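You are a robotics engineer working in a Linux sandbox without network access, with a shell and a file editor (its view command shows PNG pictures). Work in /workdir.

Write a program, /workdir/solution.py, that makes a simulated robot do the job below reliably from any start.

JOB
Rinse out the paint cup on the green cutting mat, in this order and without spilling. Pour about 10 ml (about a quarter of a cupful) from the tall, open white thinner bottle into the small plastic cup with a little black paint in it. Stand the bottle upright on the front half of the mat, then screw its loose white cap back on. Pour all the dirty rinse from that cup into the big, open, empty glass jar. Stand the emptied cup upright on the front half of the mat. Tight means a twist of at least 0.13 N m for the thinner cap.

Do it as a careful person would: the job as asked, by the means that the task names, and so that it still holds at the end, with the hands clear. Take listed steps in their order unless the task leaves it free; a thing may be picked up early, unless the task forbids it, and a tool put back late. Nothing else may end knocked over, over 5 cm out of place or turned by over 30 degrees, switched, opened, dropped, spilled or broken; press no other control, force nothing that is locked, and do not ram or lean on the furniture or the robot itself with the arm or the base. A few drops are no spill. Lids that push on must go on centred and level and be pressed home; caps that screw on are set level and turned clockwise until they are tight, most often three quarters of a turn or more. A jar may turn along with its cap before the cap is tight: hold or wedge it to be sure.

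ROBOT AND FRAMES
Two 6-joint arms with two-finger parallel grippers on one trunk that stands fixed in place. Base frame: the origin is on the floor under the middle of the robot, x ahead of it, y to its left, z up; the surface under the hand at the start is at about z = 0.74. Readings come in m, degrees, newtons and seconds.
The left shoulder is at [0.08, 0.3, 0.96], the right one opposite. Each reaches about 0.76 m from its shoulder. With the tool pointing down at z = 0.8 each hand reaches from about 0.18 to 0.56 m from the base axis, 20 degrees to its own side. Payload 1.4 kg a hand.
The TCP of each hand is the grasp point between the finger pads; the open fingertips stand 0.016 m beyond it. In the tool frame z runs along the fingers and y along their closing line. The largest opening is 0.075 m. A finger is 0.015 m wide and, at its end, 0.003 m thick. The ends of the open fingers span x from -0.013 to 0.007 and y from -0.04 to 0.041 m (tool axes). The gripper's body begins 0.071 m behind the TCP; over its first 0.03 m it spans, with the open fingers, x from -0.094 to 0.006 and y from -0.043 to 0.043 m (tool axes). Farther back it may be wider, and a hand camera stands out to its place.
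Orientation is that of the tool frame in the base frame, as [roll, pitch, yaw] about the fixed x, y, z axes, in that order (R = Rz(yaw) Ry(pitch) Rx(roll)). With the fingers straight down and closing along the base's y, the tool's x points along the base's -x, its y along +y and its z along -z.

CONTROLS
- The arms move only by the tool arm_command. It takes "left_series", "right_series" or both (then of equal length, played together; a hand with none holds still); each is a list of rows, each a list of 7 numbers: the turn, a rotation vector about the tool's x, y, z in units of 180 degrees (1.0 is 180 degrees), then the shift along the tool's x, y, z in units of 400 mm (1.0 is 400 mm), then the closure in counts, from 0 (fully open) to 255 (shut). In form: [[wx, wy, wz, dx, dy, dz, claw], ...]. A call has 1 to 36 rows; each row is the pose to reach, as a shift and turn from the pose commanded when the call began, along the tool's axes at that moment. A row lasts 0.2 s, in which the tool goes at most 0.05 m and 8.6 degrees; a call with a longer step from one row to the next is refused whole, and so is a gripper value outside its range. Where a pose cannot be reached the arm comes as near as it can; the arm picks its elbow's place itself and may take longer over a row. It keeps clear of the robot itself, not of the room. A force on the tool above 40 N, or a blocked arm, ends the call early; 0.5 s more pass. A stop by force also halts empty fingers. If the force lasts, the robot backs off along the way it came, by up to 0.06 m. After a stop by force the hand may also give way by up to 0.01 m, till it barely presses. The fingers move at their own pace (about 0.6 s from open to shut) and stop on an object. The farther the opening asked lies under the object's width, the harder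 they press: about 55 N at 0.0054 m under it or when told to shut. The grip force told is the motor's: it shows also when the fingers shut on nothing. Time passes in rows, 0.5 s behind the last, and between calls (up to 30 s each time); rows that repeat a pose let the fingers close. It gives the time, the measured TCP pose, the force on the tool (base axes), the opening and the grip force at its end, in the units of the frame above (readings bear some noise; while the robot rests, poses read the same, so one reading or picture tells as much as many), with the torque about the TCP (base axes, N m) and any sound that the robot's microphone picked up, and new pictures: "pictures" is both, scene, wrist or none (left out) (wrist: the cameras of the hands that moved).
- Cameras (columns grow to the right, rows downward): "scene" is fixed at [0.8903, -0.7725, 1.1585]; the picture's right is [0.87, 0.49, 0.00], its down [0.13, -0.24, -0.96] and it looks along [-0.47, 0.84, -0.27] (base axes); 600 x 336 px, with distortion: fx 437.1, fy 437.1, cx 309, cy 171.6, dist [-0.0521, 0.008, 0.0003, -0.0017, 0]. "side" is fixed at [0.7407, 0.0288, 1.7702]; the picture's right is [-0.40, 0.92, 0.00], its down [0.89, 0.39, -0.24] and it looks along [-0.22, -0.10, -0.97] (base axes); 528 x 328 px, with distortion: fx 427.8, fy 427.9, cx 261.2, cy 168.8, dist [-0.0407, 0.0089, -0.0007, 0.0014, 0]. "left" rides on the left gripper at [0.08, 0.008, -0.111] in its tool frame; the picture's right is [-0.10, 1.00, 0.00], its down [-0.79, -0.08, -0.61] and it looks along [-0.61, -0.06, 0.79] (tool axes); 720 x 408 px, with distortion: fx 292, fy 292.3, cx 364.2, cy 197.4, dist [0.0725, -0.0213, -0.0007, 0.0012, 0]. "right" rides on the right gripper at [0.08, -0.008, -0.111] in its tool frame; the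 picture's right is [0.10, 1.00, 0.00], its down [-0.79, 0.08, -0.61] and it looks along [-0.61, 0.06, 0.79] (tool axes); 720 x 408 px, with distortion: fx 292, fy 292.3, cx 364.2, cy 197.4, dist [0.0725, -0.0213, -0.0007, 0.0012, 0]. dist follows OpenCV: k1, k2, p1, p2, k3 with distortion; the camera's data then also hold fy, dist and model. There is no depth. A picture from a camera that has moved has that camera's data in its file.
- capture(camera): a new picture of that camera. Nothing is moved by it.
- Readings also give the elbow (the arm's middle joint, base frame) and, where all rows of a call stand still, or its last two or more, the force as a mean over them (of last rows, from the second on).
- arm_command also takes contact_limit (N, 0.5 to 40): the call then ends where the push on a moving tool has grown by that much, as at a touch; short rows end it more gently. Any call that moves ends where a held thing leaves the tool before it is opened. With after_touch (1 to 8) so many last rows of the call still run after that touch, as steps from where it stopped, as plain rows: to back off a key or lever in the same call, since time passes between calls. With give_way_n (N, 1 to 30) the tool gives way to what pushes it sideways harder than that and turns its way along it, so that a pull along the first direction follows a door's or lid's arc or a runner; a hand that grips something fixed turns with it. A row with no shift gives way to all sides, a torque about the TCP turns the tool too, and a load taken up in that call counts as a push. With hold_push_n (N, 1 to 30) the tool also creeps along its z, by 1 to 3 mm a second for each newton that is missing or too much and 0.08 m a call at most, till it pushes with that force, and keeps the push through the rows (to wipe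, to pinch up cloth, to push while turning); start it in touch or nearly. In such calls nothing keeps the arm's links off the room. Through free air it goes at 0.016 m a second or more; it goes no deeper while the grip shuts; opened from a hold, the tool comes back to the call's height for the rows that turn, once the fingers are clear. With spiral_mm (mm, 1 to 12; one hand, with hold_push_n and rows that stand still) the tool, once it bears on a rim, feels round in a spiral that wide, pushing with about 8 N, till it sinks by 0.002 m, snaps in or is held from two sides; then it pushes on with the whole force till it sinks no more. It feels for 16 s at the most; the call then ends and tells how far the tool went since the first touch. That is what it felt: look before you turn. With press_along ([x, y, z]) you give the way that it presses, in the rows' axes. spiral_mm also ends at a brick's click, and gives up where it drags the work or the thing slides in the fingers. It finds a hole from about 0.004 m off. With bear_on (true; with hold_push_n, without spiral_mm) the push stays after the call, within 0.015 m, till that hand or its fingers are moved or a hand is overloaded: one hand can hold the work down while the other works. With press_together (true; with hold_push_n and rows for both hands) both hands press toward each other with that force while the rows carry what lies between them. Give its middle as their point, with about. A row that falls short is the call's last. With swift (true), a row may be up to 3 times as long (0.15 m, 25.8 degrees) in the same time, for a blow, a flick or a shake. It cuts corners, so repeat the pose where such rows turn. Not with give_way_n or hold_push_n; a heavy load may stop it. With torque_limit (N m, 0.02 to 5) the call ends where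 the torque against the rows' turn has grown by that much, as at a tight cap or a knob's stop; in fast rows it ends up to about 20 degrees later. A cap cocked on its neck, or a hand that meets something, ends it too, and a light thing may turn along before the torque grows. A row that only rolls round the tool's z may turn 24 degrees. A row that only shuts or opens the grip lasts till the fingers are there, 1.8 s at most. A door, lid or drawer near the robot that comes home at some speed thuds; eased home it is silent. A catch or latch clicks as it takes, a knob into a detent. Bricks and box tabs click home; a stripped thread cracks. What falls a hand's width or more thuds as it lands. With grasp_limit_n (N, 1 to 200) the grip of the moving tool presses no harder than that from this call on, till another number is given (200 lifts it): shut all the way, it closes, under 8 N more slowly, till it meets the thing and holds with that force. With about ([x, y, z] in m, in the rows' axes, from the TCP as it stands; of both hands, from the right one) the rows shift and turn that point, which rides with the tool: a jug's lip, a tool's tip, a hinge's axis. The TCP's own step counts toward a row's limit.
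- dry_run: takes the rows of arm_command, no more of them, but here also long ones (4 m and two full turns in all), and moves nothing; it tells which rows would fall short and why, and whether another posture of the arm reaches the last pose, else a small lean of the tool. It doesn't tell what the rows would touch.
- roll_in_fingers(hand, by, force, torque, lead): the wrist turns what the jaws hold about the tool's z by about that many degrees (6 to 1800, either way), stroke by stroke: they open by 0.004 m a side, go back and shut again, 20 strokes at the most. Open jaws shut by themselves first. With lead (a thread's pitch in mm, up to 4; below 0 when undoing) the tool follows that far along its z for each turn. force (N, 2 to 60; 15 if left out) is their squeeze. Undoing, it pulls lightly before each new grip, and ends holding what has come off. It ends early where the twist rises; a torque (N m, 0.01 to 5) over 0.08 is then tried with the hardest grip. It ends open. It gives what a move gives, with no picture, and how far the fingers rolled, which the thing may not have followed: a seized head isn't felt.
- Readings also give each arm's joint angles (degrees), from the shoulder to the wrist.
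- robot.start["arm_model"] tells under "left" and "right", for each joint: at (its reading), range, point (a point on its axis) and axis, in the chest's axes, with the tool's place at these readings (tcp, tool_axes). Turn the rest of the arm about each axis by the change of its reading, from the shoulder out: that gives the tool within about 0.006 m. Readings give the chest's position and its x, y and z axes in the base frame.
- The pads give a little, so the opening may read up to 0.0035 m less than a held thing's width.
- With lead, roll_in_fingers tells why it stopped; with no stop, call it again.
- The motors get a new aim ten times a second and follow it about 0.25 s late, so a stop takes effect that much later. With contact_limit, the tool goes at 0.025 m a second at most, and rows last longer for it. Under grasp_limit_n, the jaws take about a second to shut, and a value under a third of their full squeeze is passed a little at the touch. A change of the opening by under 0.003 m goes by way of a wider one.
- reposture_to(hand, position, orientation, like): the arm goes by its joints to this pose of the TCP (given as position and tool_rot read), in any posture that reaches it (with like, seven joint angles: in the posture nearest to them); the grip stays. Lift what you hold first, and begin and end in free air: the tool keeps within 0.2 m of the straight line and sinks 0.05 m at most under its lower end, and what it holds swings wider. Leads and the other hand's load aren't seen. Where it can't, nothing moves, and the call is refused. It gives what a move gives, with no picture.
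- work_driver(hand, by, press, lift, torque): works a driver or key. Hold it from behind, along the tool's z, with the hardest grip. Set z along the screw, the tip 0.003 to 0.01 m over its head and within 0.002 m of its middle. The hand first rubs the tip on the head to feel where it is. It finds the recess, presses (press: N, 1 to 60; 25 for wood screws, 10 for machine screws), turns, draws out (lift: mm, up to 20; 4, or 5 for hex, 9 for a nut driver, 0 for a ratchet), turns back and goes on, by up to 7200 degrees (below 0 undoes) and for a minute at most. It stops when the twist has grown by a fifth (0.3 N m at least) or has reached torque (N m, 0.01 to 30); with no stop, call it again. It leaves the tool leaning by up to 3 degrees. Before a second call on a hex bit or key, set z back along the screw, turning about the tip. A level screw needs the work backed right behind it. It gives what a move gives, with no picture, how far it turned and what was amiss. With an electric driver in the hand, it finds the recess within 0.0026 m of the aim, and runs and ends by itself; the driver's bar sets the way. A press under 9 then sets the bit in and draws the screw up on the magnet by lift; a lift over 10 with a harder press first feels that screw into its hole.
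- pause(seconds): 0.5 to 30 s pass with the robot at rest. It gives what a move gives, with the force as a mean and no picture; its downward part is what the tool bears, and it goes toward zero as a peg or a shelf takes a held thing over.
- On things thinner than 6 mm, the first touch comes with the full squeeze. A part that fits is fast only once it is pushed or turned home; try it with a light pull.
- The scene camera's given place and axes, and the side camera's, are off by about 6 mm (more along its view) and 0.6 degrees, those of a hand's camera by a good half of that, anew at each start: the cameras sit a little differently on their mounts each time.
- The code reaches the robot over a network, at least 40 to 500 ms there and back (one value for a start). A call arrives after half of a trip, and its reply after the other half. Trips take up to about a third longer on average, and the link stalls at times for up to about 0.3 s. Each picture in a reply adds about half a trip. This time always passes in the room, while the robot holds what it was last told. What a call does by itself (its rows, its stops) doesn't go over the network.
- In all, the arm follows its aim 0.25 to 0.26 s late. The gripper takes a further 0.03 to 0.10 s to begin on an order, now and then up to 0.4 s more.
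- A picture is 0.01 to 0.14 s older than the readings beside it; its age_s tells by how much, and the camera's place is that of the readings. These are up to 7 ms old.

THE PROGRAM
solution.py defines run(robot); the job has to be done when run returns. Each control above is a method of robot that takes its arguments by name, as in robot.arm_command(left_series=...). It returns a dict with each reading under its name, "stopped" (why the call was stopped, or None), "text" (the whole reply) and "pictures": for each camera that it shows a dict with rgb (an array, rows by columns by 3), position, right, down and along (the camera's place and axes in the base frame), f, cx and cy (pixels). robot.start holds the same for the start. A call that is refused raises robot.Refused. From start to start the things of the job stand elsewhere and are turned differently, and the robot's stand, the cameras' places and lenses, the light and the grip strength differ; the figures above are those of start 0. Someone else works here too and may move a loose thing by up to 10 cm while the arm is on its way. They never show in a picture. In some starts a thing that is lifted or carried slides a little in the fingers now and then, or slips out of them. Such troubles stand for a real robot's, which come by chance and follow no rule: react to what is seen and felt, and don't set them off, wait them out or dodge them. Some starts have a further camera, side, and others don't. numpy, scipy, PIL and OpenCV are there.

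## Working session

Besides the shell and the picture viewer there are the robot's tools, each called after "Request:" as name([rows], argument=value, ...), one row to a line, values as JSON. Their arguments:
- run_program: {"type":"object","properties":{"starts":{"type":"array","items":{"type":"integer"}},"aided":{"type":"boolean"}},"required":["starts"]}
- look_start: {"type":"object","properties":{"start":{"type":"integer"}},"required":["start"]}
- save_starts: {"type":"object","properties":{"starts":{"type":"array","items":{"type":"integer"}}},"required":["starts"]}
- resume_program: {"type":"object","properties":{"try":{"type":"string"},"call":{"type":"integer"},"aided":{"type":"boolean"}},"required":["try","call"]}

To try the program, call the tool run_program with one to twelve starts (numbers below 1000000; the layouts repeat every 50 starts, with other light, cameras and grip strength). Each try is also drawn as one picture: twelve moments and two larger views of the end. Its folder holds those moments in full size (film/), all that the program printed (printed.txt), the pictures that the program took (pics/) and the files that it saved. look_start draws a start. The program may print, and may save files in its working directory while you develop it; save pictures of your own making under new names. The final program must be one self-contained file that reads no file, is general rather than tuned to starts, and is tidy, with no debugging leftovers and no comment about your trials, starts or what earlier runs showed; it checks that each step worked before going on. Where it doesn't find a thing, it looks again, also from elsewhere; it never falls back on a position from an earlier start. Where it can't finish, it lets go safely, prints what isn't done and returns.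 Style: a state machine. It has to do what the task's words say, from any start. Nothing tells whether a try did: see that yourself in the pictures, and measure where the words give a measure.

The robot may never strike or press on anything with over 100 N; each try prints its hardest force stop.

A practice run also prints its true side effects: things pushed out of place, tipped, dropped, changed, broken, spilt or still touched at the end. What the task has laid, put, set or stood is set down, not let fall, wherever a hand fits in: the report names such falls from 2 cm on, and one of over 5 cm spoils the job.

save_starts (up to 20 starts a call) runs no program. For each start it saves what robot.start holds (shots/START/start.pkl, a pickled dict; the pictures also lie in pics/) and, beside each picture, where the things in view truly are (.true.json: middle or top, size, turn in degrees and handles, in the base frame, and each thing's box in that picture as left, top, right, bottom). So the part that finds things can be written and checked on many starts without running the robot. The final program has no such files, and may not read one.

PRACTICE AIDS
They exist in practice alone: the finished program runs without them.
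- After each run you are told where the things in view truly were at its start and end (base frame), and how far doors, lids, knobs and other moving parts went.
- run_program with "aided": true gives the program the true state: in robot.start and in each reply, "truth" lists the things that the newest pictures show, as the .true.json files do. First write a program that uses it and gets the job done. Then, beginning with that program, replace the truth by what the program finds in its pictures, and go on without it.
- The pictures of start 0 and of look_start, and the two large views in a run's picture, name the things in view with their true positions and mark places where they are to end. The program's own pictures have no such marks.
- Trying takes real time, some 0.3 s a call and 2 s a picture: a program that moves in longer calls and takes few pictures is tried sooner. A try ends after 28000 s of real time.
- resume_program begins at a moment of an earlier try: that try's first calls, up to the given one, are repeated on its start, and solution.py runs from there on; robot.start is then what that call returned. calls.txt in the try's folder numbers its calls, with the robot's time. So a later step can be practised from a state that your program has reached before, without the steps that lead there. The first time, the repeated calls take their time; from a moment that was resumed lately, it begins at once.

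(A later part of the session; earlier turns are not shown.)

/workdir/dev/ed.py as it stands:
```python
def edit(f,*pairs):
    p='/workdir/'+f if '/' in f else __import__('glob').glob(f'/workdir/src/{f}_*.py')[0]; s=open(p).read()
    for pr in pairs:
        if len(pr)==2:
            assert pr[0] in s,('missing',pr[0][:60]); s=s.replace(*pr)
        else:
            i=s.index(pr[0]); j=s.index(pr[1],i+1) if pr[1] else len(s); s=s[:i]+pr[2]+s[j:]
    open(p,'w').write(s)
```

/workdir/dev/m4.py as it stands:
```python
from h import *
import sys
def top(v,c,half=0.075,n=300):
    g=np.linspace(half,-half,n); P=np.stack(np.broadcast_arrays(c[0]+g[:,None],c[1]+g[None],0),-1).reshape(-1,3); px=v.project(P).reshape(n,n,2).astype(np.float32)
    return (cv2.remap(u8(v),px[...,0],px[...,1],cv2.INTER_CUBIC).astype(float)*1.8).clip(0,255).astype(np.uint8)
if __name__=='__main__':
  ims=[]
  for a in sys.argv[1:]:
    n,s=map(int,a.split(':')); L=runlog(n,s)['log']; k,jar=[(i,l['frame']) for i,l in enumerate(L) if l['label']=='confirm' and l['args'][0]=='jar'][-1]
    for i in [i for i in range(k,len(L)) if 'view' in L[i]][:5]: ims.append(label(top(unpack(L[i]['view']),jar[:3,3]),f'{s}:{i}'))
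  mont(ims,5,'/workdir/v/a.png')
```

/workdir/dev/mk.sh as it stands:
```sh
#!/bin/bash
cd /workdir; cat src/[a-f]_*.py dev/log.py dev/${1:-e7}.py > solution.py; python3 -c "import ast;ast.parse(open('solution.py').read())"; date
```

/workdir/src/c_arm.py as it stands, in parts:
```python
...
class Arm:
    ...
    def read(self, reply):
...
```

```bash
cd /workdir && sed -n 331,900p src/f_job.py
```

```text
    def survey(self):
        """Finds the things anew with the free hands; each survey looks from other places than the last."""
        views = []
        for arm in (arm for arm in self.body.arms if not arm.held):
            views.append(self.look(arm))
            for each in VIEWPOINTS[(self.setbacks - bool(self.body.origin is not None)) % len(VIEWPOINTS)]:
                target, *outlook = self.viewpoint(arm, *each)
                if choice := plan_look(self.space(arm), target, None, *outlook):
                    self.travel(arm, choice.value, SAFE_HEIGHT)
                    views.append(self.look(arm))
            self.park(arm, SAFE_HEIGHT)
        self.take_stock(views)
        return self.next_step()

    def look_into_cup(self):
        """The millilitres in the cup, seen from close by."""
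        place = self.bench.things["cup"][:3, 3]
        arm = min(self.body.arms, key=lambda arm: distance(arm.points[0], place))
        view = self.watch(arm, "cup", 0.2, 57, bearing(arm, place))
        self.park(arm)
        note("left", liquid_in(view, self.bench.things["cup"]), view=view, frame=self.bench.things["cup"])
        return liquid_in(view, self.bench.things["cup"]) or 0.0

    def check_paint_cup(self):
        """Makes sure that the cup is the one with the paint; gives the millilitres in it."""
        amount = self.look_into_cup()
        if amount < DREGS:
            self.bench.swap_cups()
            raise Setback("there is no paint in that cup")
        return amount

    def measure_paint(self):
        self.paint = self.check_paint_cup()
        return self.next_step()

    def take_bottle(self):
        plan = self.plan_shifting(self.bench.things, "bottle") if self.poured else self.plan_filling(self.bench.things)
        if not plan and not self.poured:
            return self.take_cup
        self.take(decided(plan, "take the bottle"), "bottle")
        return self.next_step()

    def aim_bottle(self):
        """Tilts the bottle over the cup, but not so far that it runs. If it has slid far, it is taken anew."""
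        arm = self.carrier("bottle")
        hand = inverse(arm.grip)
        firm = hand[2, 3] < HIGHEST_GRIP and tilt_of(hand) - 90 < STEEPEST_GRIP
        plan = firm and plan_pour(self.space(arm), self.body.other(arm))
        if not plan:
            return self.stand_bottle
        self.pour, self.onset = plan.value, max(FIRST_TILT, self.onset - 0.5)
        self.travel(arm, self.pour.tools(0, arm.grip)[0], arm.tool[2, 3] - arm.load[2, 3] + CARRY_HEIGHT)
        self.check(self.body.other(arm))
        for tilt in (35, READY_TILT):
            self.tilt(arm, tilt, 0.6)
            self.measure_grip(arm)
        return self.watch_cup

    def watch_cup(self):
        """The free hand goes where it sees into the cup, provided that the pour still suits the grip."""
        arm = self.carrier("bottle")
        watcher = self.body.other(arm)
        tools, rises = self.pour.course((READY_TILT, LAST_TILT), arm.grip)
        outlook = plan_watch(self.space(watcher), self.space(arm), self.pour, (54, 57, 49)[self.setbacks % 3])
        note("pour", self.pour.heading, wrapped(self.pour.spin + facing(inverse(arm.grip))), tilt_of(inverse(arm.grip)) - 90, rises[-1] * 1000, self.paint)
        if not outlook or rises[-1] > 1.3 * MOST_RISE or self.space(arm).beside(None).room([tools], "cup")[0] < LEAST_ROOM / 2:
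            return self.right_bottle
        self.travel(watcher, outlook.value)
        return self.pour_thinner

    def thinner_in_cup(self, watcher):
        view = self.confirm(watcher, "cup")
        self.pour = self.pour._replace(place=self.bench.things["cup"][:3, 3])
        amount = liquid_in(view, self.bench.things["cup"])
        note("level", amount, tilt_of(self.body.other(watcher).load), view=view, frame=self.bench.things["cup"], bottle=self.body.other(watcher).load)
        if amount is None:
            raise Setback("the level in the cup is not seen")
        return max(0.0, amount - self.paint)

    def pour_thinner(self):
        """Pours splash by splash, sizing each by what the last one brought into the cup."""
        arm = self.carrier("bottle")
        watcher, grip = self.body.other(arm), arm.grip
        amount = at_first = self.thinner_in_cup(watcher)
        while amount < LEAST_DOSE:
            self.measure_grip(arm)
            if distance(grip[:3, 2], arm.grip[:3, 2]) > np.radians(2.5):
                return self.watch_cup
            # The flow grows with the square of the tilt beyond its onset, which rises as the bottle empties.
            wanted = min(0.4 * (DOSE - amount), LARGEST_SPLASH)
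            tilt = self.onset + 0.065 * amount + 0.5 * np.sqrt(wanted)
            if tilt > LAST_TILT:
                raise Setback("no thinner is seen running into the cup")
            note("splash", tilt, 0)
            self.splash(arm, tilt)
            gain = self.thinner_in_cup(watcher) - amount
            if gain < -2.5:
                raise Setback("the level in the cup is not clear")
            amount += gain
            self.onset += 0.1 * (wanted - gain) if amount > at_first + 1 else 0.3 * np.sqrt(wanted)
        self.poured = True
        return self.right_bottle

    def right_bottle(self):
        arm = self.carrier("bottle")
        self.park(self.body.other(arm))
        self.right(arm)
        self.measure_grip(arm)
        return self.next_step()

    def check_dose(self):
        self.poured = self.dose_checked = self.check_paint_cup() - self.paint > LEAST_DOSE - 1.3
        return self.next_step()

    def stand_bottle(self):
        unhindered = self.plan_emptying(self.bench.things)

        def can_be_closed(things):
            return self.plan_closing(things) or roundabout(self.plan_shifting(things, "cap"),
                                                           self.plan_closing(without(things, "cap")))

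        def leaves_cup_free(things):
            if plan := unhindered and self.plan_emptying(things):
                return Choice(AMPLE_ROOM - unhindered.merit + plan.merit, None)
            return roundabout(self.plan_shifting(things, "cup"))

        needs = {self.plan_filling: not self.poured,
                 self.plan_closing if self.cap_on else can_be_closed: self.poured and not self.cap_tight,
                 leaves_cup_free: self.poured and not self.emptied}
        self.put_down(self.carrier("bottle"), *(prospect for prospect, needed in needs.items() if needed))
        return self.next_step()

    def take_cap(self):
        things = self.bench.things
        plan = self.plan_closing(things)
        if not plan and self.plan_closing(without(things, "cap")):
            plan = self.plan_shifting(things, "cap")
        if not plan:
            return self.take_bottle
        self.take(plan.value, "cap")
        return self.next_step()

    def steady_bottle(self):
        """One hand goes over the neck, and the other holds the bottle so that it cannot turn."""
        things, arm = self.bench.things, self.carrier("cap")
        if arm:
            pitch = tilt_of(inverse(arm.grip)) - 90
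            plan = first_choice(plan_capping(Space(self.bench, arm, things), self.body.other(arm), [pitch]))
        else:
            plan = self.plan_closing(things)
        if not (plan and self.in_place("bottle")):
            return self.stand_cap if arm else self.take_bottle
        self.capping = arm, pitch, heading, hold = plan.value
        self.travel(arm, stroke_pose(things["bottle"][:3, 3], heading - STROKE, pitch, 0.045), CAP_HOVER + 0.03)
        self.grasp(hold, "bottle", STEADYING.force)
        self.find_neck()
        return self.tighten_cap if self.cap_on else self.set_cap_on

    def stand_cap(self):
        self.put_down(self.carrier("cap"), self.plan_closing)
        return self.next_step()

    def find_neck(self):
        arm, pitch, heading, _ = self.capping
        frame, views = self.bench.things["bottle"], []
        for turn in (STROKE, 0):
            self.body.move(arm, stroke_pose(frame[:3, 3], heading - turn, pitch, 0.033), 0.6)
            views.append(self.measure_grip(arm) if arm.held else self.look(arm))
        frame, _ = fit_shape(views, BOTTLE, frame, 0.003)
        shape, height, play = (CAP, (CAP_SET + CAP_HOME) / 2, 0.002) if self.cap_on else (NECK, 0, 0.0005)
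        found, support = fit_shape(views, shape, shifted(frame, height * UP), 0.0015, play)
        note("neck", support, (frame - self.bench.things["bottle"])[:3, 3] * 1000, (found - frame)[:3, 3] * 1000, [v.on_grid for v in views], view=views, frame=found)
        if support < 0.4:
            self.cap_on = False
            raise Setback("the top of the bottle does not look as it should")
        self.bench.things["bottle"] = standing(found[:2, 3])

    def steer_cap(self, arm, place):
        """Brings the held cap over the place by the wrist alone; ends early if it sinks over the neck."""
        for _ in range(6):
            miss = (place - arm.load[:3, 3])[:2]
            note("steer", miss * 1000, arm.load[2, 3] * 1000, arm.force[2])
            if np.linalg.norm(miss) < 0.0004 or arm.load[2, 3] < CAP_CAUGHT:
                break
            self.body.inch(arm, WRIST, [0, 1], 0.8 * miss)

    def feel_for_neck(self, arm, neck):
        """Lowers the cap lightly; if it bears on the rim, slides it about. Tells whether it sank over the neck."""
        self.body.inch(arm, SHOULDER, [2], [-0.003])
        self.steer_cap(arm, neck)
        for _ in range(2):
            if arm.load[2, 3] > CAP_CAUGHT:
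                self.body.inch(arm, SHOULDER, [2], [CAP_CAUGHT - 0.001 - arm.load[2, 3]])
        for aside, ahead in SEARCH_PATTERN:
            if arm.load[2, 3] < CAP_CAUGHT:
                break
            self.steer_cap(arm, neck + about_z(facing(arm.tool)) @ (ahead, aside, 0))
        note("felt", (arm.load[:3, 3] - neck) * 1000)
        return arm.load[2, 3] < CAP_CAUGHT

    def set_cap_on(self):
        """Sets the cap level on the neck and starts it on its thread."""
        body, arm, heading = self.body, self.capping.arm, self.capping.heading
        neck = self.bench.things["bottle"][:3, 3]

        def tool(place, height, turn=0):
            release = inverse(arm.grip)
            return pose(about_z(heading - turn - facing(release)), [*place[:2], height]) @ release

        for _ in range(2):
            self.settle(arm, tool(neck, BOTTLE.height + 0.009), 0.003)
            if self.feel_for_neck(arm, neck):
                arm.lift = -3
                body.move(arm, tool(arm.load[:3, 3], CAP_SET - 0.001), 0.04, learn=0)
                view = self.measure_grip(arm)
                note("seat", (arm.load[:3, 3] - neck) * 1000, tilt_of(arm.load), arm.force, view=view, frame=arm.load)
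            if arm.load[2, 3] < CAP_SET + 0.003 and tilt_of(arm.load) < 7:
                turns = [tool(neck, CAP_SET - 0.002, turn) for turn in range(0, STROKE + 1, 5)]
                self.cap_turn = 0
                if self.turn_cap(turns[1:]):
                    arm.lift = 0.0
                    body.move(arm, tool(neck, CAP_SET, STROKE), 0.1, learn=0)
                    self.cap_on, arm.held = True, None
                    return self.tighten_cap
                body.move(arm, turns[0], 0.5, learn=0)
            arm.lift = 0.0
            body.move(arm, shifted(arm.tool, (CAP_HOVER - arm.load[2, 3]) * UP), 0.15, learn=0)
            self.measure_grip(arm)
        raise Setback("the cap does not go onto the neck")

    def turn_cap(self, tools):
        """Turns the gripped cap through these tool poses; tells whether it went along freely."""
        arm = self.capping.arm
        start = arm.tool
        try:
            self.body.follow(arm, tools, 0.7, learn=0, torque_limit=TIGHTENING_TORQUE)
            return True
        except Stop as stop:
            note("stop", str(stop)[:17])
            if "torque" not in str(stop):
                raise
            return False
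        finally:
            self.cap_turn = max(0, self.cap_turn - np.degrees(twist_between(start, arm.tool)[5]))
            note("stroke", self.cap_turn, (transform(arm.tool, GRASPS["cap"].point) - self.bench.things["bottle"][:3, 3]) * 1000, arm.torque[2], self.capping.hold.arm.torque[2])

    def make_stroke(self, turns):
        """Takes a new grip of the cap and turns it; tells whether it went along freely."""
        arm, pitch, heading, _ = self.capping
        first, *others = (stroke_pose(self.bench.things["bottle"][:3, 3], heading - turn, pitch) for turn in turns)
        arm.way_out = shifted(first, 0.03 * UP)
        self.body.set_grip(arm, STROKE_OPENING)
        self.body.follow(arm, straight(arm.tool, first, GRASPS["cap"].point))
        self.settle(arm, first, 0.002)
        self.close_on(arm, "cap", TURNING_GRIP)
        return self.turn_cap(others)

    def tighten_cap(self):
        """Turns the cap stroke by stroke until it has withstood the tightening torque twice running."""
        arm, hold, free = self.capping.arm, self.capping.hold, []
        while free[-2:] != [False, False]:
            if len(free) > 12:
                raise Setback("the cap does not become tight")
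            free.append(self.make_stroke(range(0, STROKE + 1, 5)))
        if self.cap_turn < LEAST_CAP_TURN:
            for _ in range(int(self.cap_turn / STROKE) + 2):
                self.make_stroke(range(STROKE, -1, -5))
            raise Setback("the cap bound before it was home, and has been turned back")
        self.cap_tight = True
        for step in (self.let_go, self.park):
            step(arm)
            step(hold.arm)
        return self.next_step()

    def take_cup(self):
        if not self.emptied:
            self.check_paint_cup()
        plan = self.cap_tight and not self.emptied and self.plan_emptying(self.bench.things)
        self.take(decided(plan or self.plan_shifting(self.bench.things, "cup"), "take the cup"), "cup")
        return self.next_step()

    def empty_cup(self):
        arm = self.carrier("cup")
        plan = plan_pour(self.space(arm), self.body.other(arm))
        if not plan:
            return self.stand_cup
        self.pour = plan.value
        self.travel(arm, self.pour.tools(0, arm.grip)[0])
        self.measure_grip(arm)
        self.confirm(arm, "jar")
        self.pour = self.pour._replace(place=self.bench.things["jar"][:3, 3])
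        for tilt, pace, rest in ((35, 0.5, 0), (FULL_TILTS[CUP], 0.3, 18)):
            self.tilt(arm, tilt, pace, rest=rest)
            self.measure_grip(arm)
        self.emptied = True
        self.right(arm)
        return self.next_step()

    def stand_cup(self):
        arm = self.carrier("cup")
        prospects = [] if self.emptied else [self.plan_emptying if self.poured else self.plan_filling]
        self.put_down(arm, *prospects)
        return self.next_step()

    def inspect(self):
        """Looks that the cup is empty, and that all still stands where it was put."""
        self.emptied = self.look_into_cup() < DREGS
        for arm in self.body.arms:
            self.check(arm)
        return None if self.emptied else self.take_cup

    def finish(self):
        """Puts down what is still held, draws the hands back and tells what is not done."""
        for arm in sorted(self.body.arms, key=lambda arm: (arm.still_holds, -arm.tool[2, 3])) if self.bench else ():
            try:
                if arm.still_holds:
                    self.put_down(arm)
                self.let_go(arm)
                self.park(arm, SAFE_HEIGHT)
            except Setback as setback:
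                print(f"The {arm.side} hand stays where it is: {setback}")
        steps = {"pouring the thinner": self.poured, "standing the bottle": self.poured and self.in_place("bottle"),
                 "screwing the cap on": self.cap_tight, "emptying the cup": self.emptied,
                 "standing the cup": self.emptied and self.in_place("cup")}
        undone = [step for step, done in steps.items() if not done]
        print("Not done: " + ", ".join(undone) if undone else "All steps are done.")
```

```bash
cd /workdir/dev && cat > x.py <<'EOF'
from ed import edit
edit('e',("LIP_PLACES = {","# How far a lip stands beyond the middle of what it pours into, and how high over the rim. A thin flow clings\n# to the cup's wall and drips off behind the lip.\nLIP_PLACES = {"))
edit('f',("(FULL_TILTS[CUP], 0.3, 18)","(FULL_TILTS[CUP], 0.6, 18)"))
EOF
python3 x.py && cd .. && cat dev/p3.py && (timeout 560 python3 dev/p3.py "range(0,50,4)" 2>&1 | tail -40)
```

```text
from p1 import *
import sys
def fine(H,p):
    t=np.linspace(0,FULL_TILTS[p.vessel],40); q,mg=H.arm.solve(p.tools(t,H.grip)); return f'fine {H.clearance(q,RECEIVERS[H.held]).min()*1000:.0f} mg {mg.min():.0f}'
j=Job.__new__(Job); j.body=b
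for i in eval(sys.argv[1]):
    c,T=layout(i); j.bench=c; t=time.time(); out=[]
    for name,pl in (('bottle',j.plan_filling),('cup',j.plan_emptying)):
        th=c.things if name=='bottle' else without(c.things,'bottle')
        g=pl(th)
        if not g: out.append(name+' none'); continue
        a=g.value.arm; H=Space(c,a,th if name=='bottle' else without(th,'cap')).holding(name,inverse(g.value.tool)@c.things[name]); p=plan_pour(H,b.other(a)).value
        out.append(f'{name} {a.side[0]}{m(g)} p{tilt_of(g.value.tool)-90:.0f} s{wrapped(p.spin+facing(g.value.tool)):.0f} {fine(H,p)}')
    print(i,' | '.join(out),round(time.time()-t),flush=True)
0 bottle r  17 p18 s-60 fine 18 mg 21 | cup r  24 p42 s-16 fine 71 mg 18 36
4 bottle l  20 p18 s60 fine 35 mg 15 | cup r  24 p50 s-16 fine 49 mg 21 7
8 bottle l  18 p18 s60 fine 32 mg 18 | cup r  24 p50 s16 fine 60 mg 23 4
12 bottle l  20 p18 s60 fine 25 mg 15 | cup r  15 p60 s0 fine 58 mg 17 9
16 bottle l  17 p18 s60 fine 23 mg 27 | cup r  12 p42 s-16 fine 22 mg 23 47
20 bottle r  20 p18 s-60 fine 28 mg 28 | cup r  24 p50 s-16 fine 57 mg 18 20
24 bottle r  20 p18 s-60 fine 33 mg 24 | cup r  24 p42 s-16 fine 37 mg 25 20
28 bottle l  20 p18 s60 fine 26 mg 21 | cup r  24 p50 s-16 fine 42 mg 20 3
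32 bottle l  17 p18 s60 fine 23 mg 27 | cup l  19 p42 s48 fine 64 mg 19 38
36 bottle r  19 p18 s-60 fine 28 mg 26 | cup r  22 p50 s0 fine 34 mg 17 20
40 bottle r  16 p12 s-60 fine 18 mg 25 | cup r  24 p42 s16 fine 31 mg 28 32
44 bottle r  18 p18 s-60 fine 34 mg 28 | cup r  24 p50 s16 fine 66 mg 23 17
48 bottle l  18 p18 s60 fine 35 mg 16 | cup r  24 p50 s-16 fine 27 mg 22 5
```

```bash
cd /workdir && ls; ls -d */027* | head -20; cat dev/h.py; cat dev/m3.py; cat dev/log.py; cat dev/e7.py; cat dev/lv.sh
```

```text
__pycache__
dev
ld.py
mont.py
pics
runs
shots
solution.py
src
start0
v
runs/027_start421
runs/027_start504
runs/027_start513
runs/027_start519
runs/027_start523
runs/027_start526
runs/027_start530
runs/027_start537
runs/027_start541
runs/027_start549
import sys; sys.path[:0]=['/workdir','/workdir/dev']
from mont import *
import time
for f in sorted(glob.glob('/workdir/src/[a-y]_*.py')): exec(compile(open(f).read(),f,'exec'))
np.set_printoptions(suppress=True,linewidth=200)
class Fake:
    class Refused(Exception): pass
    def __init__(s,start): s.start=start
S7=[0,1,2,3,7,8,14,20,27,31,36,43]
def tr(i):
    t={}
    for x in truth(i%50): t.setdefault(x['name'],np.array(x.get('centre',x.get('top'))))
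    m=t['green cutting mat']
    return dict(mat=m[:2],bottle=t['thinner bottle'][:2],cup=t['paint cup'][:2],jar=t['waste jar'][:2],cap=m[:2]+(0.05,0.01),spare=m[:2]+(-0.014,0.095))
def survey(i,verbose=False):
    d=pickle.load(open(f'/workdir/runs/007_start{i}/data.pkl','rb'))
    b=Body(Fake(d['start'])); views=[]
    for arm in b.arms:
        v=View(d['start']['pictures'][arm.side]); m=inverse(arm.tool)@v.pose
        arm.mount=fit_mount([r['pictures'][arm.side] for r in d['replies']],m)
        if verbose>1: print(arm.side,'mount',(twist_between(m,arm.mount)*([1000]*3+[57.3]*3)).round(1))
    for r in d['replies']:
        for arm in b.arms:
            arm.read(r); t0=arm.tool; v=b.look(arm,r['pictures'][arm.side]); v.side=arm.side; views.append(v)
            if verbose: print(arm.side,v.on_grid,v.dbg,(getattr(v,"slide",np.zeros(2))*1000).round(1),(twist_between(t0,arm.tool)*([1000]*3+[57.3]*3)).round(1), (arm.terms[BASE]*1000).round(1), np.degrees(arm.terms[OFFSET]).round(1))
    b.off=off_grid(b.origin-tr(i)['mat']-(0.0110,0.0207))
    return d,b,views
def u8(v): return np.ascontiguousarray(v.rgb.clip(0,255).astype(np.uint8))
def draw_shape(im,v,shape,frame,scale=1,org=(0,0),col=(255,0,0)):
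    p,t=shape.edges(transform(inverse(frame),v.pose[:3,3])); px=v.project(transform(frame,p))
    for x,y in (px-org+0.5)*scale-0.5: cv2.circle(im,(int(round(x)),int(round(y))),1 if scale>2 else 0,col,-1)
def crop(v,centre,half,size=320,shapes=(),flip=True):
    c=v.project(np.array(centre)); hp=int(half*v.matrix[0,0]/((centre-v.pose[:3,3])@v.pose[:3,2]))+1
    org=c.round().astype(int)-hp; s=size/(2*hp)
    im=np.pad(u8(v),((900,900),(900,900),(0,0)))[org[1]+900:org[1]+900+2*hp,org[0]+900:org[0]+900+2*hp]
    im=cv2.resize(im,(size,size),interpolation=cv2.INTER_CUBIC)
    for sh,fr in shapes: draw_shape(im,v,sh,fr,s,org)
    return im[::-1,::-1] if flip else im
def unpack(p):
    if isinstance(p,list): return [unpack(x) for x in p]
    v=View(dict(rgb=cv2.imdecode(p['png'],1),f=p['matrix'][0,0],fy=p['matrix'][1,1],cx=p['matrix'][0,2],cy=p['matrix'][1,2],dist=p['dist'],right=[1,0,0],down=[0,1,0],along=[0,0,1],position=np.zeros(3)))
    v.pose=p['pose']
    if p['tool'] is not None: v.attach(p['tool'],p['opening'])
    return v
def runlog(n,s): return pickle.load(open(f'/workdir/runs/{n:03d}_start{s}/data.pkl','rb'))
class Replay:
    class Refused(Exception): pass
    def __init__(s,n,st):
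        s.dir=f'/workdir/runs/{n:03d}_start{st}'; d=runlog(n,st); s.calls=d['calls']; s.k=0
        s.start=d.get('start') or pickle.load(open(f'/workdir/runs/007_start{st}/data.pkl','rb'))['start']
        s.groups=sorted({f.split('/')[-1][:3] for f in glob.glob(s.dir+'/pics/*.png')})
        if 'pictures' not in s.start: s.start['pictures']=s.pics()
        else: s.groups.pop(0)
    def pics(s):
        g=s.groups.pop(0)
        return {f.split('_')[-1][:-4]:dict(json.load(open(f[:-3]+'json')),rgb=cv2.imread(f)[...,::-1]) for f in glob.glob(f'{s.dir}/pics/{g}_*.png')}
    def __getattr__(s,n):
        def f(**k):
            if s.k>=len(s.calls): raise EOFError
            m,kk,r=s.calls[s.k]; s.k+=1; assert m==n,(m,n,s.k)
            return dict(r,pictures=s.pics() if n=='capture' or 'pictures' in kk else {})
        return f
def module_of(n,st):
    import types; m=types.ModuleType('sol'); exec(compile(open(f'/workdir/runs/{n:03d}_start{st}/solution.py').read(),'sol','exec'),m.__dict__); return m
def draw_support(v,shape,frame):
    im=u8(v); p,t=shape.edges(transform(inverse(frame),v.pose[:3,3])); p,t=transform(frame,p),t@frame[:3,:3].T
    seen=v.sees(p); px,nr=edge_pixels(v,p[seen],t[seen]); o,s=edge_candidates(v,px,nr,shape.kinds[seen],4); sup=(s*np.exp(-0.5*o**2)).max(1)
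    for (x,y),q in zip(px,sup): cv2.circle(im,(int(round(x)),int(round(y))),1,(0,255,0) if q>0.5 else (255,255,0) if q>0.25 else (255,0,0),-1)
    return im
def label(im,text):
    im=np.ascontiguousarray(im); cv2.putText(im,text,(2,14),0,0.5,(0,0,0),3); cv2.putText(im,text,(2,14),0,0.5,(255,255,0)); return im

def job_at(n,s,c):
    """the Job of run n (its own code) as it stood when it wanted call c+1, rebuilt with the present classes"""
    import os
    p=f'/workdir/runs/{n:03d}_start{s}/job{c}.pkl'
    if not os.path.exists(p):
        m=module_of(n,s); sys.modules['sol']=m; r=Replay(n,s); r.calls=r.calls[:c]; m.note=lambda *a,**k:None; m.print=lambda *a:None
        j=m.Job(m.Spy(r))
        try: j.run()
        except EOFError: pass
        j.body.robot=None
        class P(pickle.Pickler):
            def persistent_id(self,o): return next((k for k,v in m.__dict__.items() if v is o),None) if isinstance(o,m.Shape) else None
        P(open(p,'wb')).dump(j)
    class U(pickle.Unpickler):
        def find_class(self,mod,name): return globals()[name] if mod=='sol' else super().find_class(mod,name)
        def persistent_load(self,k): return globals()[k]
    return U(open(p,'rb')).load()
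def note(*a,**k): pass
from h import *
import sys
ims=[]
for a in sys.argv[1:]:
    n,s,i=map(int,a.split(':')); l=runlog(n,s)['log'][i]; vs=unpack(l['view'])
    for v in (vs if isinstance(vs,list) else [vs]):
        sh=SHAPES.get(l['args'][0]) if l['args'] and isinstance(l['args'][0],str) else dict(capped=CAP,seat=CAP,neck=NECK,level=CUP,left=CUP).get(l['label'])
        ims.append(label((draw_support(v,sh,l['frame']) if sh and 'frame' in l else u8(v))[::-1,::-1],a+' '+l['text'][:60]))
mont(ims,2,'/workdir/v/a.png')

import pickle, traceback, time as _time
LOG = []
def _fmt(x):
    if isinstance(x, np.ndarray): return '[' + ' '.join(('%.2f' if np.abs(x).max() < 1 else '%.1f') % v for v in x.ravel()) + ']'
    if isinstance(x, (float, np.floating)): return '%.2f' % x
    return str(x)
def _pack(v):
    if isinstance(v, View): return dict(png=cv2.imencode('.png', v.rgb.astype(np.uint8))[1], matrix=v.matrix, dist=v.distortion, pose=v.pose, tool=v.tool, opening=v.opening)
    if isinstance(v, list): return [_pack(x) for x in v]
    return v
def note(*a, **k):
    text = ' '.join(_fmt(x) for x in a)
    LOG.append(dict(label=a[0], args=[str(x) if isinstance(x, (Exception, tuple)) else x for x in a[1:]], text=text, call=len(Spy.calls), **{n: _pack(v) for n, v in k.items()}))
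class Spy:
    calls = []
    def __init__(s, r): s.r = r; s.start = r.start; s.Refused = r.Refused
    def __getattr__(s, n):
        def f(**k):
            r = getattr(s.r, n)(**k); Spy.calls.append((n, k, {a: b for a, b in r.items() if a != 'pictures'})); return r
        return f
def logged(main, robot):
    try: main(Spy(robot))
    except Exception: note('CRASH', traceback.format_exc()); print(traceback.format_exc()[-600:])
    open('log.txt', 'w').write(''.join('%d c%d %s\n' % (i, l['call'], l['text']) for i, l in enumerate(LOG)))
    pickle.dump(dict(log=LOG, calls=Spy.calls, start={a: b for a, b in robot.start.items() if a != 'pictures'}), open('data.pkl', 'wb'))
def run(robot): logged(lambda r: Job(r).run(), robot)
#!/bin/bash
for d in /workdir/runs/$1_start*; do echo -n "${d##*_}: "; grep -E " (level|pour|splash|left) " $d/log.txt | grep -v SETBACK | awk '{ if ($3=="level") printf "%.1f ", $4; else if ($3=="left") printf "L%.1f ", $4; else if ($3=="splash") printf "[%.1f]",$4; else printf "|h%.0f s%.0f p%.0f r%.0f| ", $4, $5, $6, $7}'; echo; done
```

```bash
cd /workdir && cat src/d_world.py
```

```text
# --------------------------------------------------------------------------- what is on the mat

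SHAPES = {"bottle": BOTTLE, "cap": CAP, "cup": CUP, "spare cup": CUP, "jar": JAR}
OTHER_LOOKS = {"bottle": [CAPPED_BOTTLE], "jar": [JAR_FROM_THE_SIDE]}
# The least outline score and the least support of a fit at which a shape counts as found.
EVIDENCE = {BOTTLE: (0.3, 0.42), CAP: (0.65, 0.58), CUP: (0.35, 0.55), JAR: (0.3, 0.48)}
CELL = GRID_PITCH / 10
# A cup whose bottom is less bright than this, against the mat, has paint in it.
DARK_BOTTOM = 1.0


def cells_in(low, high, step=CELL):
    return np.stack(np.meshgrid(np.arange(low[0], high[0], step), np.arange(low[1], high[1], step), [0.0],
                                indexing="ij"), -1)[:, :, 0]


def mat_bounds(views):
    """The corners of the green patch on the table."""
    cells = cells_in((0.2, -0.7), (1.0, 0.7), 0.004)
    votes = np.zeros(cells.shape[:2])
    for view in views:
        votes += view.sees(cells) * (view.at(view.mat, cells) - 0.3)
    labels, count = ndimage.label(ndimage.binary_opening(votes > 0, iterations=2))
    sizes = np.bincount(labels.ravel(), minlength=2)[1:]
    if sizes.max() < 500:
        raise Setback("the mat is not seen")
    patch = np.isin(labels, 1 + np.nonzero(sizes > 0.2 * sizes.max())[0])
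    xs, ys = cells[patch.sum(1) > 12, 0, 0], cells[0, patch.sum(0) > 6, 1]
    return np.array([xs[0], ys[0]]), np.array([xs[-1], ys[-1]])


def outline_scores(views, shape, places):
    """For each place, how well the views show the shape standing there against the mat."""
    scores = np.full(len(places), -1.0)
    opaque = shape in (BOTTLE, CAP)
    cloud = shape.surface[::7] * (0.8, 0.8, 0.9)
    alive = np.arange(len(places))
    for view in views:
        covered = view.sample(view.pale, view.project(places[alive, None] + cloud), outside=1) > 0.4
        alive = alive[covered.mean(1) > (0.85 if opaque else 0.5)]
    total, count = np.zeros(len(alive)), np.zeros(len(alive))
    for view in views if len(alive) else []:
        points, tangents = (part[:, shape.kinds != CREASE][:, ::3] for part in shape.edges(view.pose[:3, 3] - places[alive]))
        points = points + places[alive, None]
        pixels, normals = edge_pixels(view, points, tangents)
        inner, middle, outer = (view.sample(view.pale, pixels + k * normals) for k in (-2, 0, 3))
        line = shape.kinds[shape.kinds != CREASE][::3] == LINE
        merit = np.clip((np.where(line, middle, np.maximum(inner, middle) / 2 + inner / 2) - outer) / 0.3, -1, 1)
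        bright = view.sample(view.smooth, pixels - 2.5 * normals).min(-1) > 90
        if opaque:
            merit = np.where(bright, merit + 0.15, -0.3)
        elif shape is JAR:
            merit = np.where(bright, np.minimum(merit, 0), merit)
        seen = view.sees(points)
        total += (merit * seen).sum(1)
        count += np.maximum(seen.sum(1), 0.6 * seen.shape[1])
    scores[alive] = total / np.maximum(count, 1)
    return scores


def find_standing(views, shape, low, high):
    """The poses at which the shape is seen standing between two corners, the surest first."""
    least_score, least_support = EVIDENCE[shape]
    places = cells_in(low, high).reshape(-1, 3)
    scores = np.concatenate([outline_scores(views, shape, part) for part in np.array_split(places, 16)])
    found = []
    for _ in range(6):
        best = scores.argmax()
        if scores[best] < least_score:
            break
        frame, support = fit_shape(views, shape, standing(places[best]), 0.002)
        if support > least_support:
            found.append((scores[best] + support, frame))
        scores[np.linalg.norm(places - places[best], axis=1) < 1.6 * shape.radius] = -1
    return [frame for _, frame in sorted(found, key=lambda item: -item[0])]


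def recognise(view, name, frame):
    """Refines the pose of a standing thing; gives it and how sure it is that the thing is there (up to 1)."""
    results = []
    for shape in [SHAPES[name], *OTHER_LOOKS.get(name, ())]:
        found, support = fit_shape([view], shape, frame, 0.003, 0.0004 if view.on_grid else 0.002)
        results.append((found, (support + agreement(view, shape, found)) / 2))
    return max(results, key=lambda result: result[1])


def bottom_brightness(views, frame):
    """How bright a cup's bottom is, at its darkest, against the mat around it."""
    middle = frame[:3, 3]
    return min((np.median(view.at(view.smooth, middle + 0.008 * RING + 0.004 * UP)[:, 1])
                / np.median(view.at(view.smooth, middle + 0.04 * RING)[:, 1])
                for view in views if view.sees(middle)), default=2 * DARK_BOTTOM)


def liquid_in(view, frame):
    """The millilitres in a standing cup, by the dark liquid's edge on its far wall; None if no edge shows."""
    middle, eye, step, floor = frame[:3, 3], view.pose[:3, 3], 0.0001, 0.001
    levels = np.arange(-0.002, 0.035, step)
    radii = CUP.radius_at(levels) - 0.0009
    wall = np.array([direction(heading_of(middle - eye) + aside) for aside in range(-66, 67, 3)])
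    points = middle + radii[:, None, None] * wall + levels[:, None, None] * UP
    pixels, normals = edge_pixels(view, points, np.cross(UP, wall))
    below, above = (view.sample(view.smooth[..., 1], pixels + side * normals) + 6 for side in (-1, 1))
    rim = view.project([middle + CUP.height * UP + CUP.radius * direction(heading) for heading in range(0, 360, 2)])
    rim_width = 2.2 + 0.001 * view.matrix[0, 0] / distance(eye, middle)
    weights = np.clip(cKDTree(rim).query(pixels)[0] - rim_width, 0, 1) * view.sees(points)
    # A level that lies mostly behind the near rim gets the benefit of the doubt.
    contrast = ((np.clip((above - below) / (above + below), -0.3, 0.3) * weights).sum(1) + 0.5) / (weights.sum(1) + 8)
    if contrast.max() < 0.07:
        return None
    slope = (np.clip(above - below, -30, 30) * weights).sum(1) / (weights.sum(1) + 1)
    level = levels[(slope * (np.abs(levels - levels[contrast.argmax()]) < 0.002)).argmax()]
    return float(1e6 * np.pi * step * (radii[(levels > floor) & (levels < level)] ** 2).sum())


class Bench:
    """What is known of the mat and of the things on it."""

    VOXEL = 2 * CELL

    def __init__(self, low, high):
        self.low, self.high = low, high
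        self.things, self.doubted, self.false_alarms = {}, set(), Counter()
        self.corner, self.field = np.zeros(3), np.ones((2, 2, 2))

    @property
    def middle(self):
        """The middle of the mat's front half."""
        return np.array([self.low[0] + 0.12, (self.low[1] + self.high[1]) / 2, 0])

    def vanished(self, view):
        """The things in whose place the view shows the bare mat."""
        def bare(shape, frame):
            points = transform(frame, shape.surface * (0.8, 0.8, 0.9))
            return np.mean(view.sees(points) & (view.at(view.pale, points) < 0.42)) > (0.5 if shape is JAR else 0.25)

        return [name for name, frame in self.things.items() if bare(SHAPES[name], frame)]

    def has_paint(self, views, frame):
        """Above zero for the paint cup. A cup that has not moved keeps its name; else the darker one has the paint."""
        for name, answer in (("cup", np.inf), ("spare cup", -np.inf)):
            if name in self.things and distance(frame[:2, 3], self.things[name][:2, 3]) < 0.01:
                return answer
        return DARK_BOTTOM - bottom_brightness(views, frame)

    def swap_cups(self):
        names = {"cup": "spare cup", "spare cup": "cup"}
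        self.things = {names.get(name, name): frame for name, frame in self.things.items()}

    def take_stock(self, views, names):
        """Finds the named things anew; one that is merely hidden keeps its place."""
        gone = self.doubted.union(*map(self.vanished, views))
        found, self.doubted = {}, set()
        for shape in (BOTTLE, CAP, CUP, JAR):
            wanted = [name for name in names if SHAPES[name] is shape]
            frames = [frame for frame in (find_standing(views, shape, self.low - 0.05, self.high + 0.05) if wanted else [])
                      if all(distance(frame[:2, 3], other[:2, 3]) > shape.radius + SHAPES[name].radius - 0.01
                             for name, other in found.items())]
            if "cup" in wanted:
                frames = sorted(frames[:2], key=lambda frame: -self.has_paint(views, frame))
                if len(frames) == 1 and self.has_paint(views, frames[0]) < 0:
                    wanted.remove("cup")
            found.update(zip(wanted, frames))
        self.false_alarms.update(name for name in gone & set(found) & set(self.things)
                                 if distance(found[name][:3, 3], self.things[name][:3, 3]) < 0.006)
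        self.things = {**{name: frame for name, frame in self.things.items() if name not in gone}, **found}

    def map_clutter(self, views):
        """Space is free where some view shows the bare mat through it, and above that."""
        def clear(points):
            return np.any([view.sees(points) & (view.at(view.mat, points) > 0.5) for view in views], 0)

        cells = cells_in(self.low - 0.16, self.high + 0.2, self.VOXEL)
        known = [transform(frame, SHAPES[name].surface) for name, frame in self.things.items()]
        explained = np.array([view.at(view.silhouette(known), cells) > 0.5 for view in views])
        seen = np.array([view.sees(cells) for view in views])
        inside = np.all((cells[..., :2] > self.low + 0.008) & (cells[..., :2] < self.high - 0.008), -1)
        covered = inside & ~clear(cells) & ((seen & ~explained).any(0) | ~explained.any(0))
        labels, _ = ndimage.label(covered, np.ones((3, 3)))
        covered &= np.bincount(labels.ravel())[labels] > 4
        heights = np.full(covered.shape, -1.0)
        for z in np.arange(0.005, 0.245, 0.005):
            heights[covered] = z
            covered[covered] = ~clear(cells[covered] + z * UP)
        # Off the mat nothing proves space free, so it counts as taken, but for the aisle at the left.
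        x, y = cells[..., 0], cells[..., 1]
        heights[(x > self.low[0]) & ((x > self.high[0]) | (y < self.low[1]) | (y > self.high[1] + 0.15))] = 0.18
        solid = np.arange(0, 0.32, self.VOXEL) <= heights[..., None]
        self.corner, self.field = cells[0, 0], (ndimage.distance_transform_edt(~solid) - 0.5) * self.VOXEL

    def clutter_gap(self, points):
        voxels = np.moveaxis((points - self.corner) / self.VOXEL, -1, 0)
        return ndimage.map_coordinates(self.field, voxels, order=1, mode="nearest")

    def table_gap(self, points):
        beside = np.maximum(self.low[0] - points[..., 0], points[..., 1] - self.high[1]) - 0.015
        return np.where(beside > 0, np.hypot(beside, np.maximum(points[..., 2], 0)), points[..., 2])

    def on_front_half(self, places, margin=0.0):
        x, y = np.moveaxis(places - self.middle, -1, 0)[:2]
        return (np.abs(x) < 0.1 - margin) & (np.abs(y) < (self.high[1] - self.low[1]) / 2 - 0.065 - margin)
```

```bash
cd /workdir && for s in 526 541; do echo == $s; grep -n -B8 -A12 "SETBACK the cup is no" runs/027_start$s/log.txt | cut -c1-170 | tail -24; done
```

```text
== 526
181-180 c277 site cup [452.0 9.0]
182-181 c280 grip cup 0.71 41.00 [0.34 -0.00 -0.29 -0.08 -0.03 0.06] [0.71 0.71 0.71]
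183-182 c282 down [-1.1 1.6 10.1] 0.31 [-0.8 -0.5 2.3]
184-183 c284 down [-1.5 -0.1 -0.9] 0.13 [-2.1 -2.2 2.8]
185-184 c286 down [0.53 1.00 -0.94] 0.08 [-3.4 -4.1 1.4]
186-185 c290 confirm cup True 0.87 [-2.4 0.6 -0.3]
187-186 c292 STATE inspect 157.24
188-187 c295 vanished cup
189:188 c295 SETBACK the cup is no longer where it stood
190-189 c295 STATE recover 157.62
191-190 c297 STATE survey 159.31
192-191 c315 things spare cup [525.6 45.8] jar [444.3 -97.8] bottle [455.0 -220.9] cup [506.6 -32.4]
193-192 c315 STATE inspect 170.73
194-193 c318 confirm cup True 0.89 [0.29 0.04 0.02]
195-194 c320 left 0.00
== 541
180-179 c278 site cup [456.0 -301.0]
181-180 c283 grip cup 0.83 40.50 [1.0 1.2 -2.8 -1.6 3.3 0.9] [0.83 0.83 0.84]
182-181 c285 down [0.2 0.0 7.4] 0.14 [1.7 -0.5 4.4]
183-182 c287 down [0.1 -0.4 -1.3] 0.20 [0.4 -0.2 2.0]
184-183 c289 down [1.1 -0.5 -1.3] 0.38 [-4.1 0.5 3.5]
185-184 c293 confirm cup True 0.89 [-2.0 -1.0 -0.4]
186-185 c295 STATE inspect 88.77
187-186 c298 vanished cup
188:187 c298 SETBACK the cup is no longer where it stood
189-188 c298 STATE recover 89.22
190-189 c300 STATE survey 89.25
191-190 c318 things spare cup [529.3 -54.3] jar [439.8 -189.6] bottle [460.4 -47.1] cup [464.1 -362.1]
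192-191 c318 STATE inspect 102.05
193-192 c321 confirm cup True 0.89 [0.39 -0.09 -0.14]
194-193 c323 left 0.00
```

```bash
cd /workdir && ls runs/027_start526 | head -20; for s in 526 541; do echo == $s; cat runs/027_start$s/printed.txt; grep -E "things|SETBACK" runs/027_start$s/log.txt | cut -c1-200; sed -n '286,300p' runs/027_start$s/calls.txt | cut -c1-200; done
```

```text
calls.txt
data.pkl
film
film.png
log.txt
pics
printed.txt
solution.py
== 526
inspect: the cup is no longer where it stood
All steps are done.
1 c4 things bottle [659.1 39.2] cap [588.9 -40.1] cup [527.3 140.4] spare cup [525.7 45.8] jar [444.6 -97.7]
188 c295 SETBACK the cup is no longer where it stood
191 c315 things spare cup [525.6 45.8] jar [444.3 -97.8] bottle [455.0 -220.9] cup [506.6 -32.4]
286 531.3 s arm_command
287 533.5 s arm_command
288 533.6 s dry_run
289 535.9 s arm_command
290 536.1 s capture
291 536.5 s dry_run
292 540.7 s arm_command
293 541.2 s dry_run
294 544.9 s arm_command
295 545.1 s capture
296 547.1 s dry_run
297 551.2 s arm_command
298 551.4 s capture
299 552.0 s dry_run
300 555.3 s arm_command
== 541
inspect: the cup is no longer where it stood
All steps are done.
1 c4 things bottle [655.0 -67.9] cap [592.5 -139.9] cup [521.7 53.4] spare cup [529.2 -54.2] jar [439.9 -189.5]
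187 c298 SETBACK the cup is no longer where it stood
190 c318 things spare cup [529.3 -54.3] jar [439.8 -189.6] bottle [460.4 -47.1] cup [464.1 -362.1]
286 479.3 s dry_run
287 481.5 s arm_command
288 481.6 s dry_run
289 483.1 s arm_command
290 484.9 s arm_command
291 485.1 s dry_run
292 487.3 s arm_command
293 487.4 s capture
294 487.7 s dry_run
295 490.6 s arm_command
296 491.0 s dry_run
297 493.9 s arm_command
298 494.0 s capture
299 494.3 s dry_run
300 498.1 s arm_command
```

```bash
cd /workdir && rm -f v/a.png && python3 dev/m3.py 27:526:185 27:526:187 27:541:184 27:541:186
```

```text
(no output)
```

View /workdir/v/a.png

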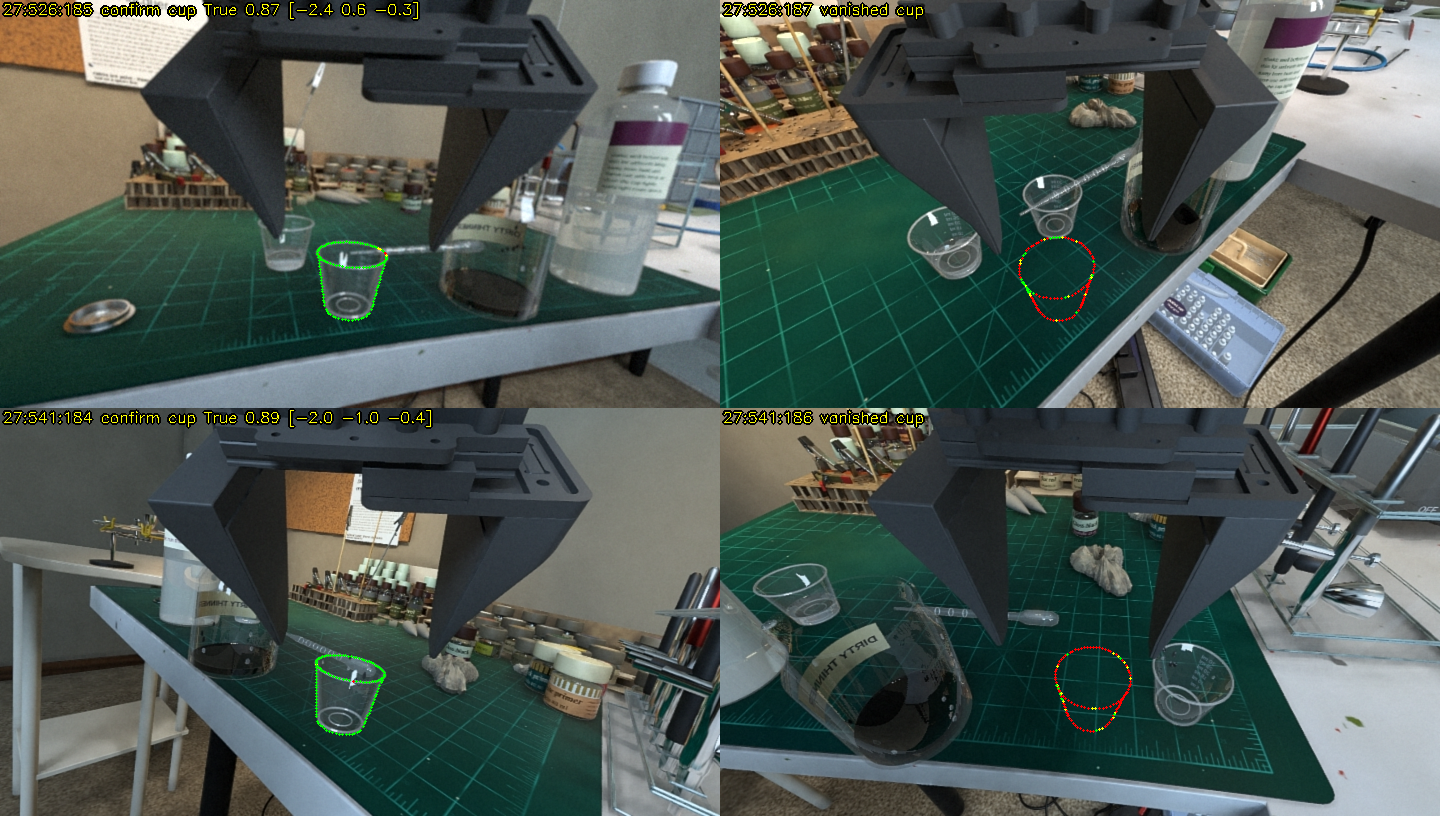

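```bash
cd /workdir && dev/mk.sh && python3 -c "import ast;ast.parse(open('solution.py').read())" && wc -l solution.py
```

```text
2172 solution.py
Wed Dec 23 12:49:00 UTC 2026
```

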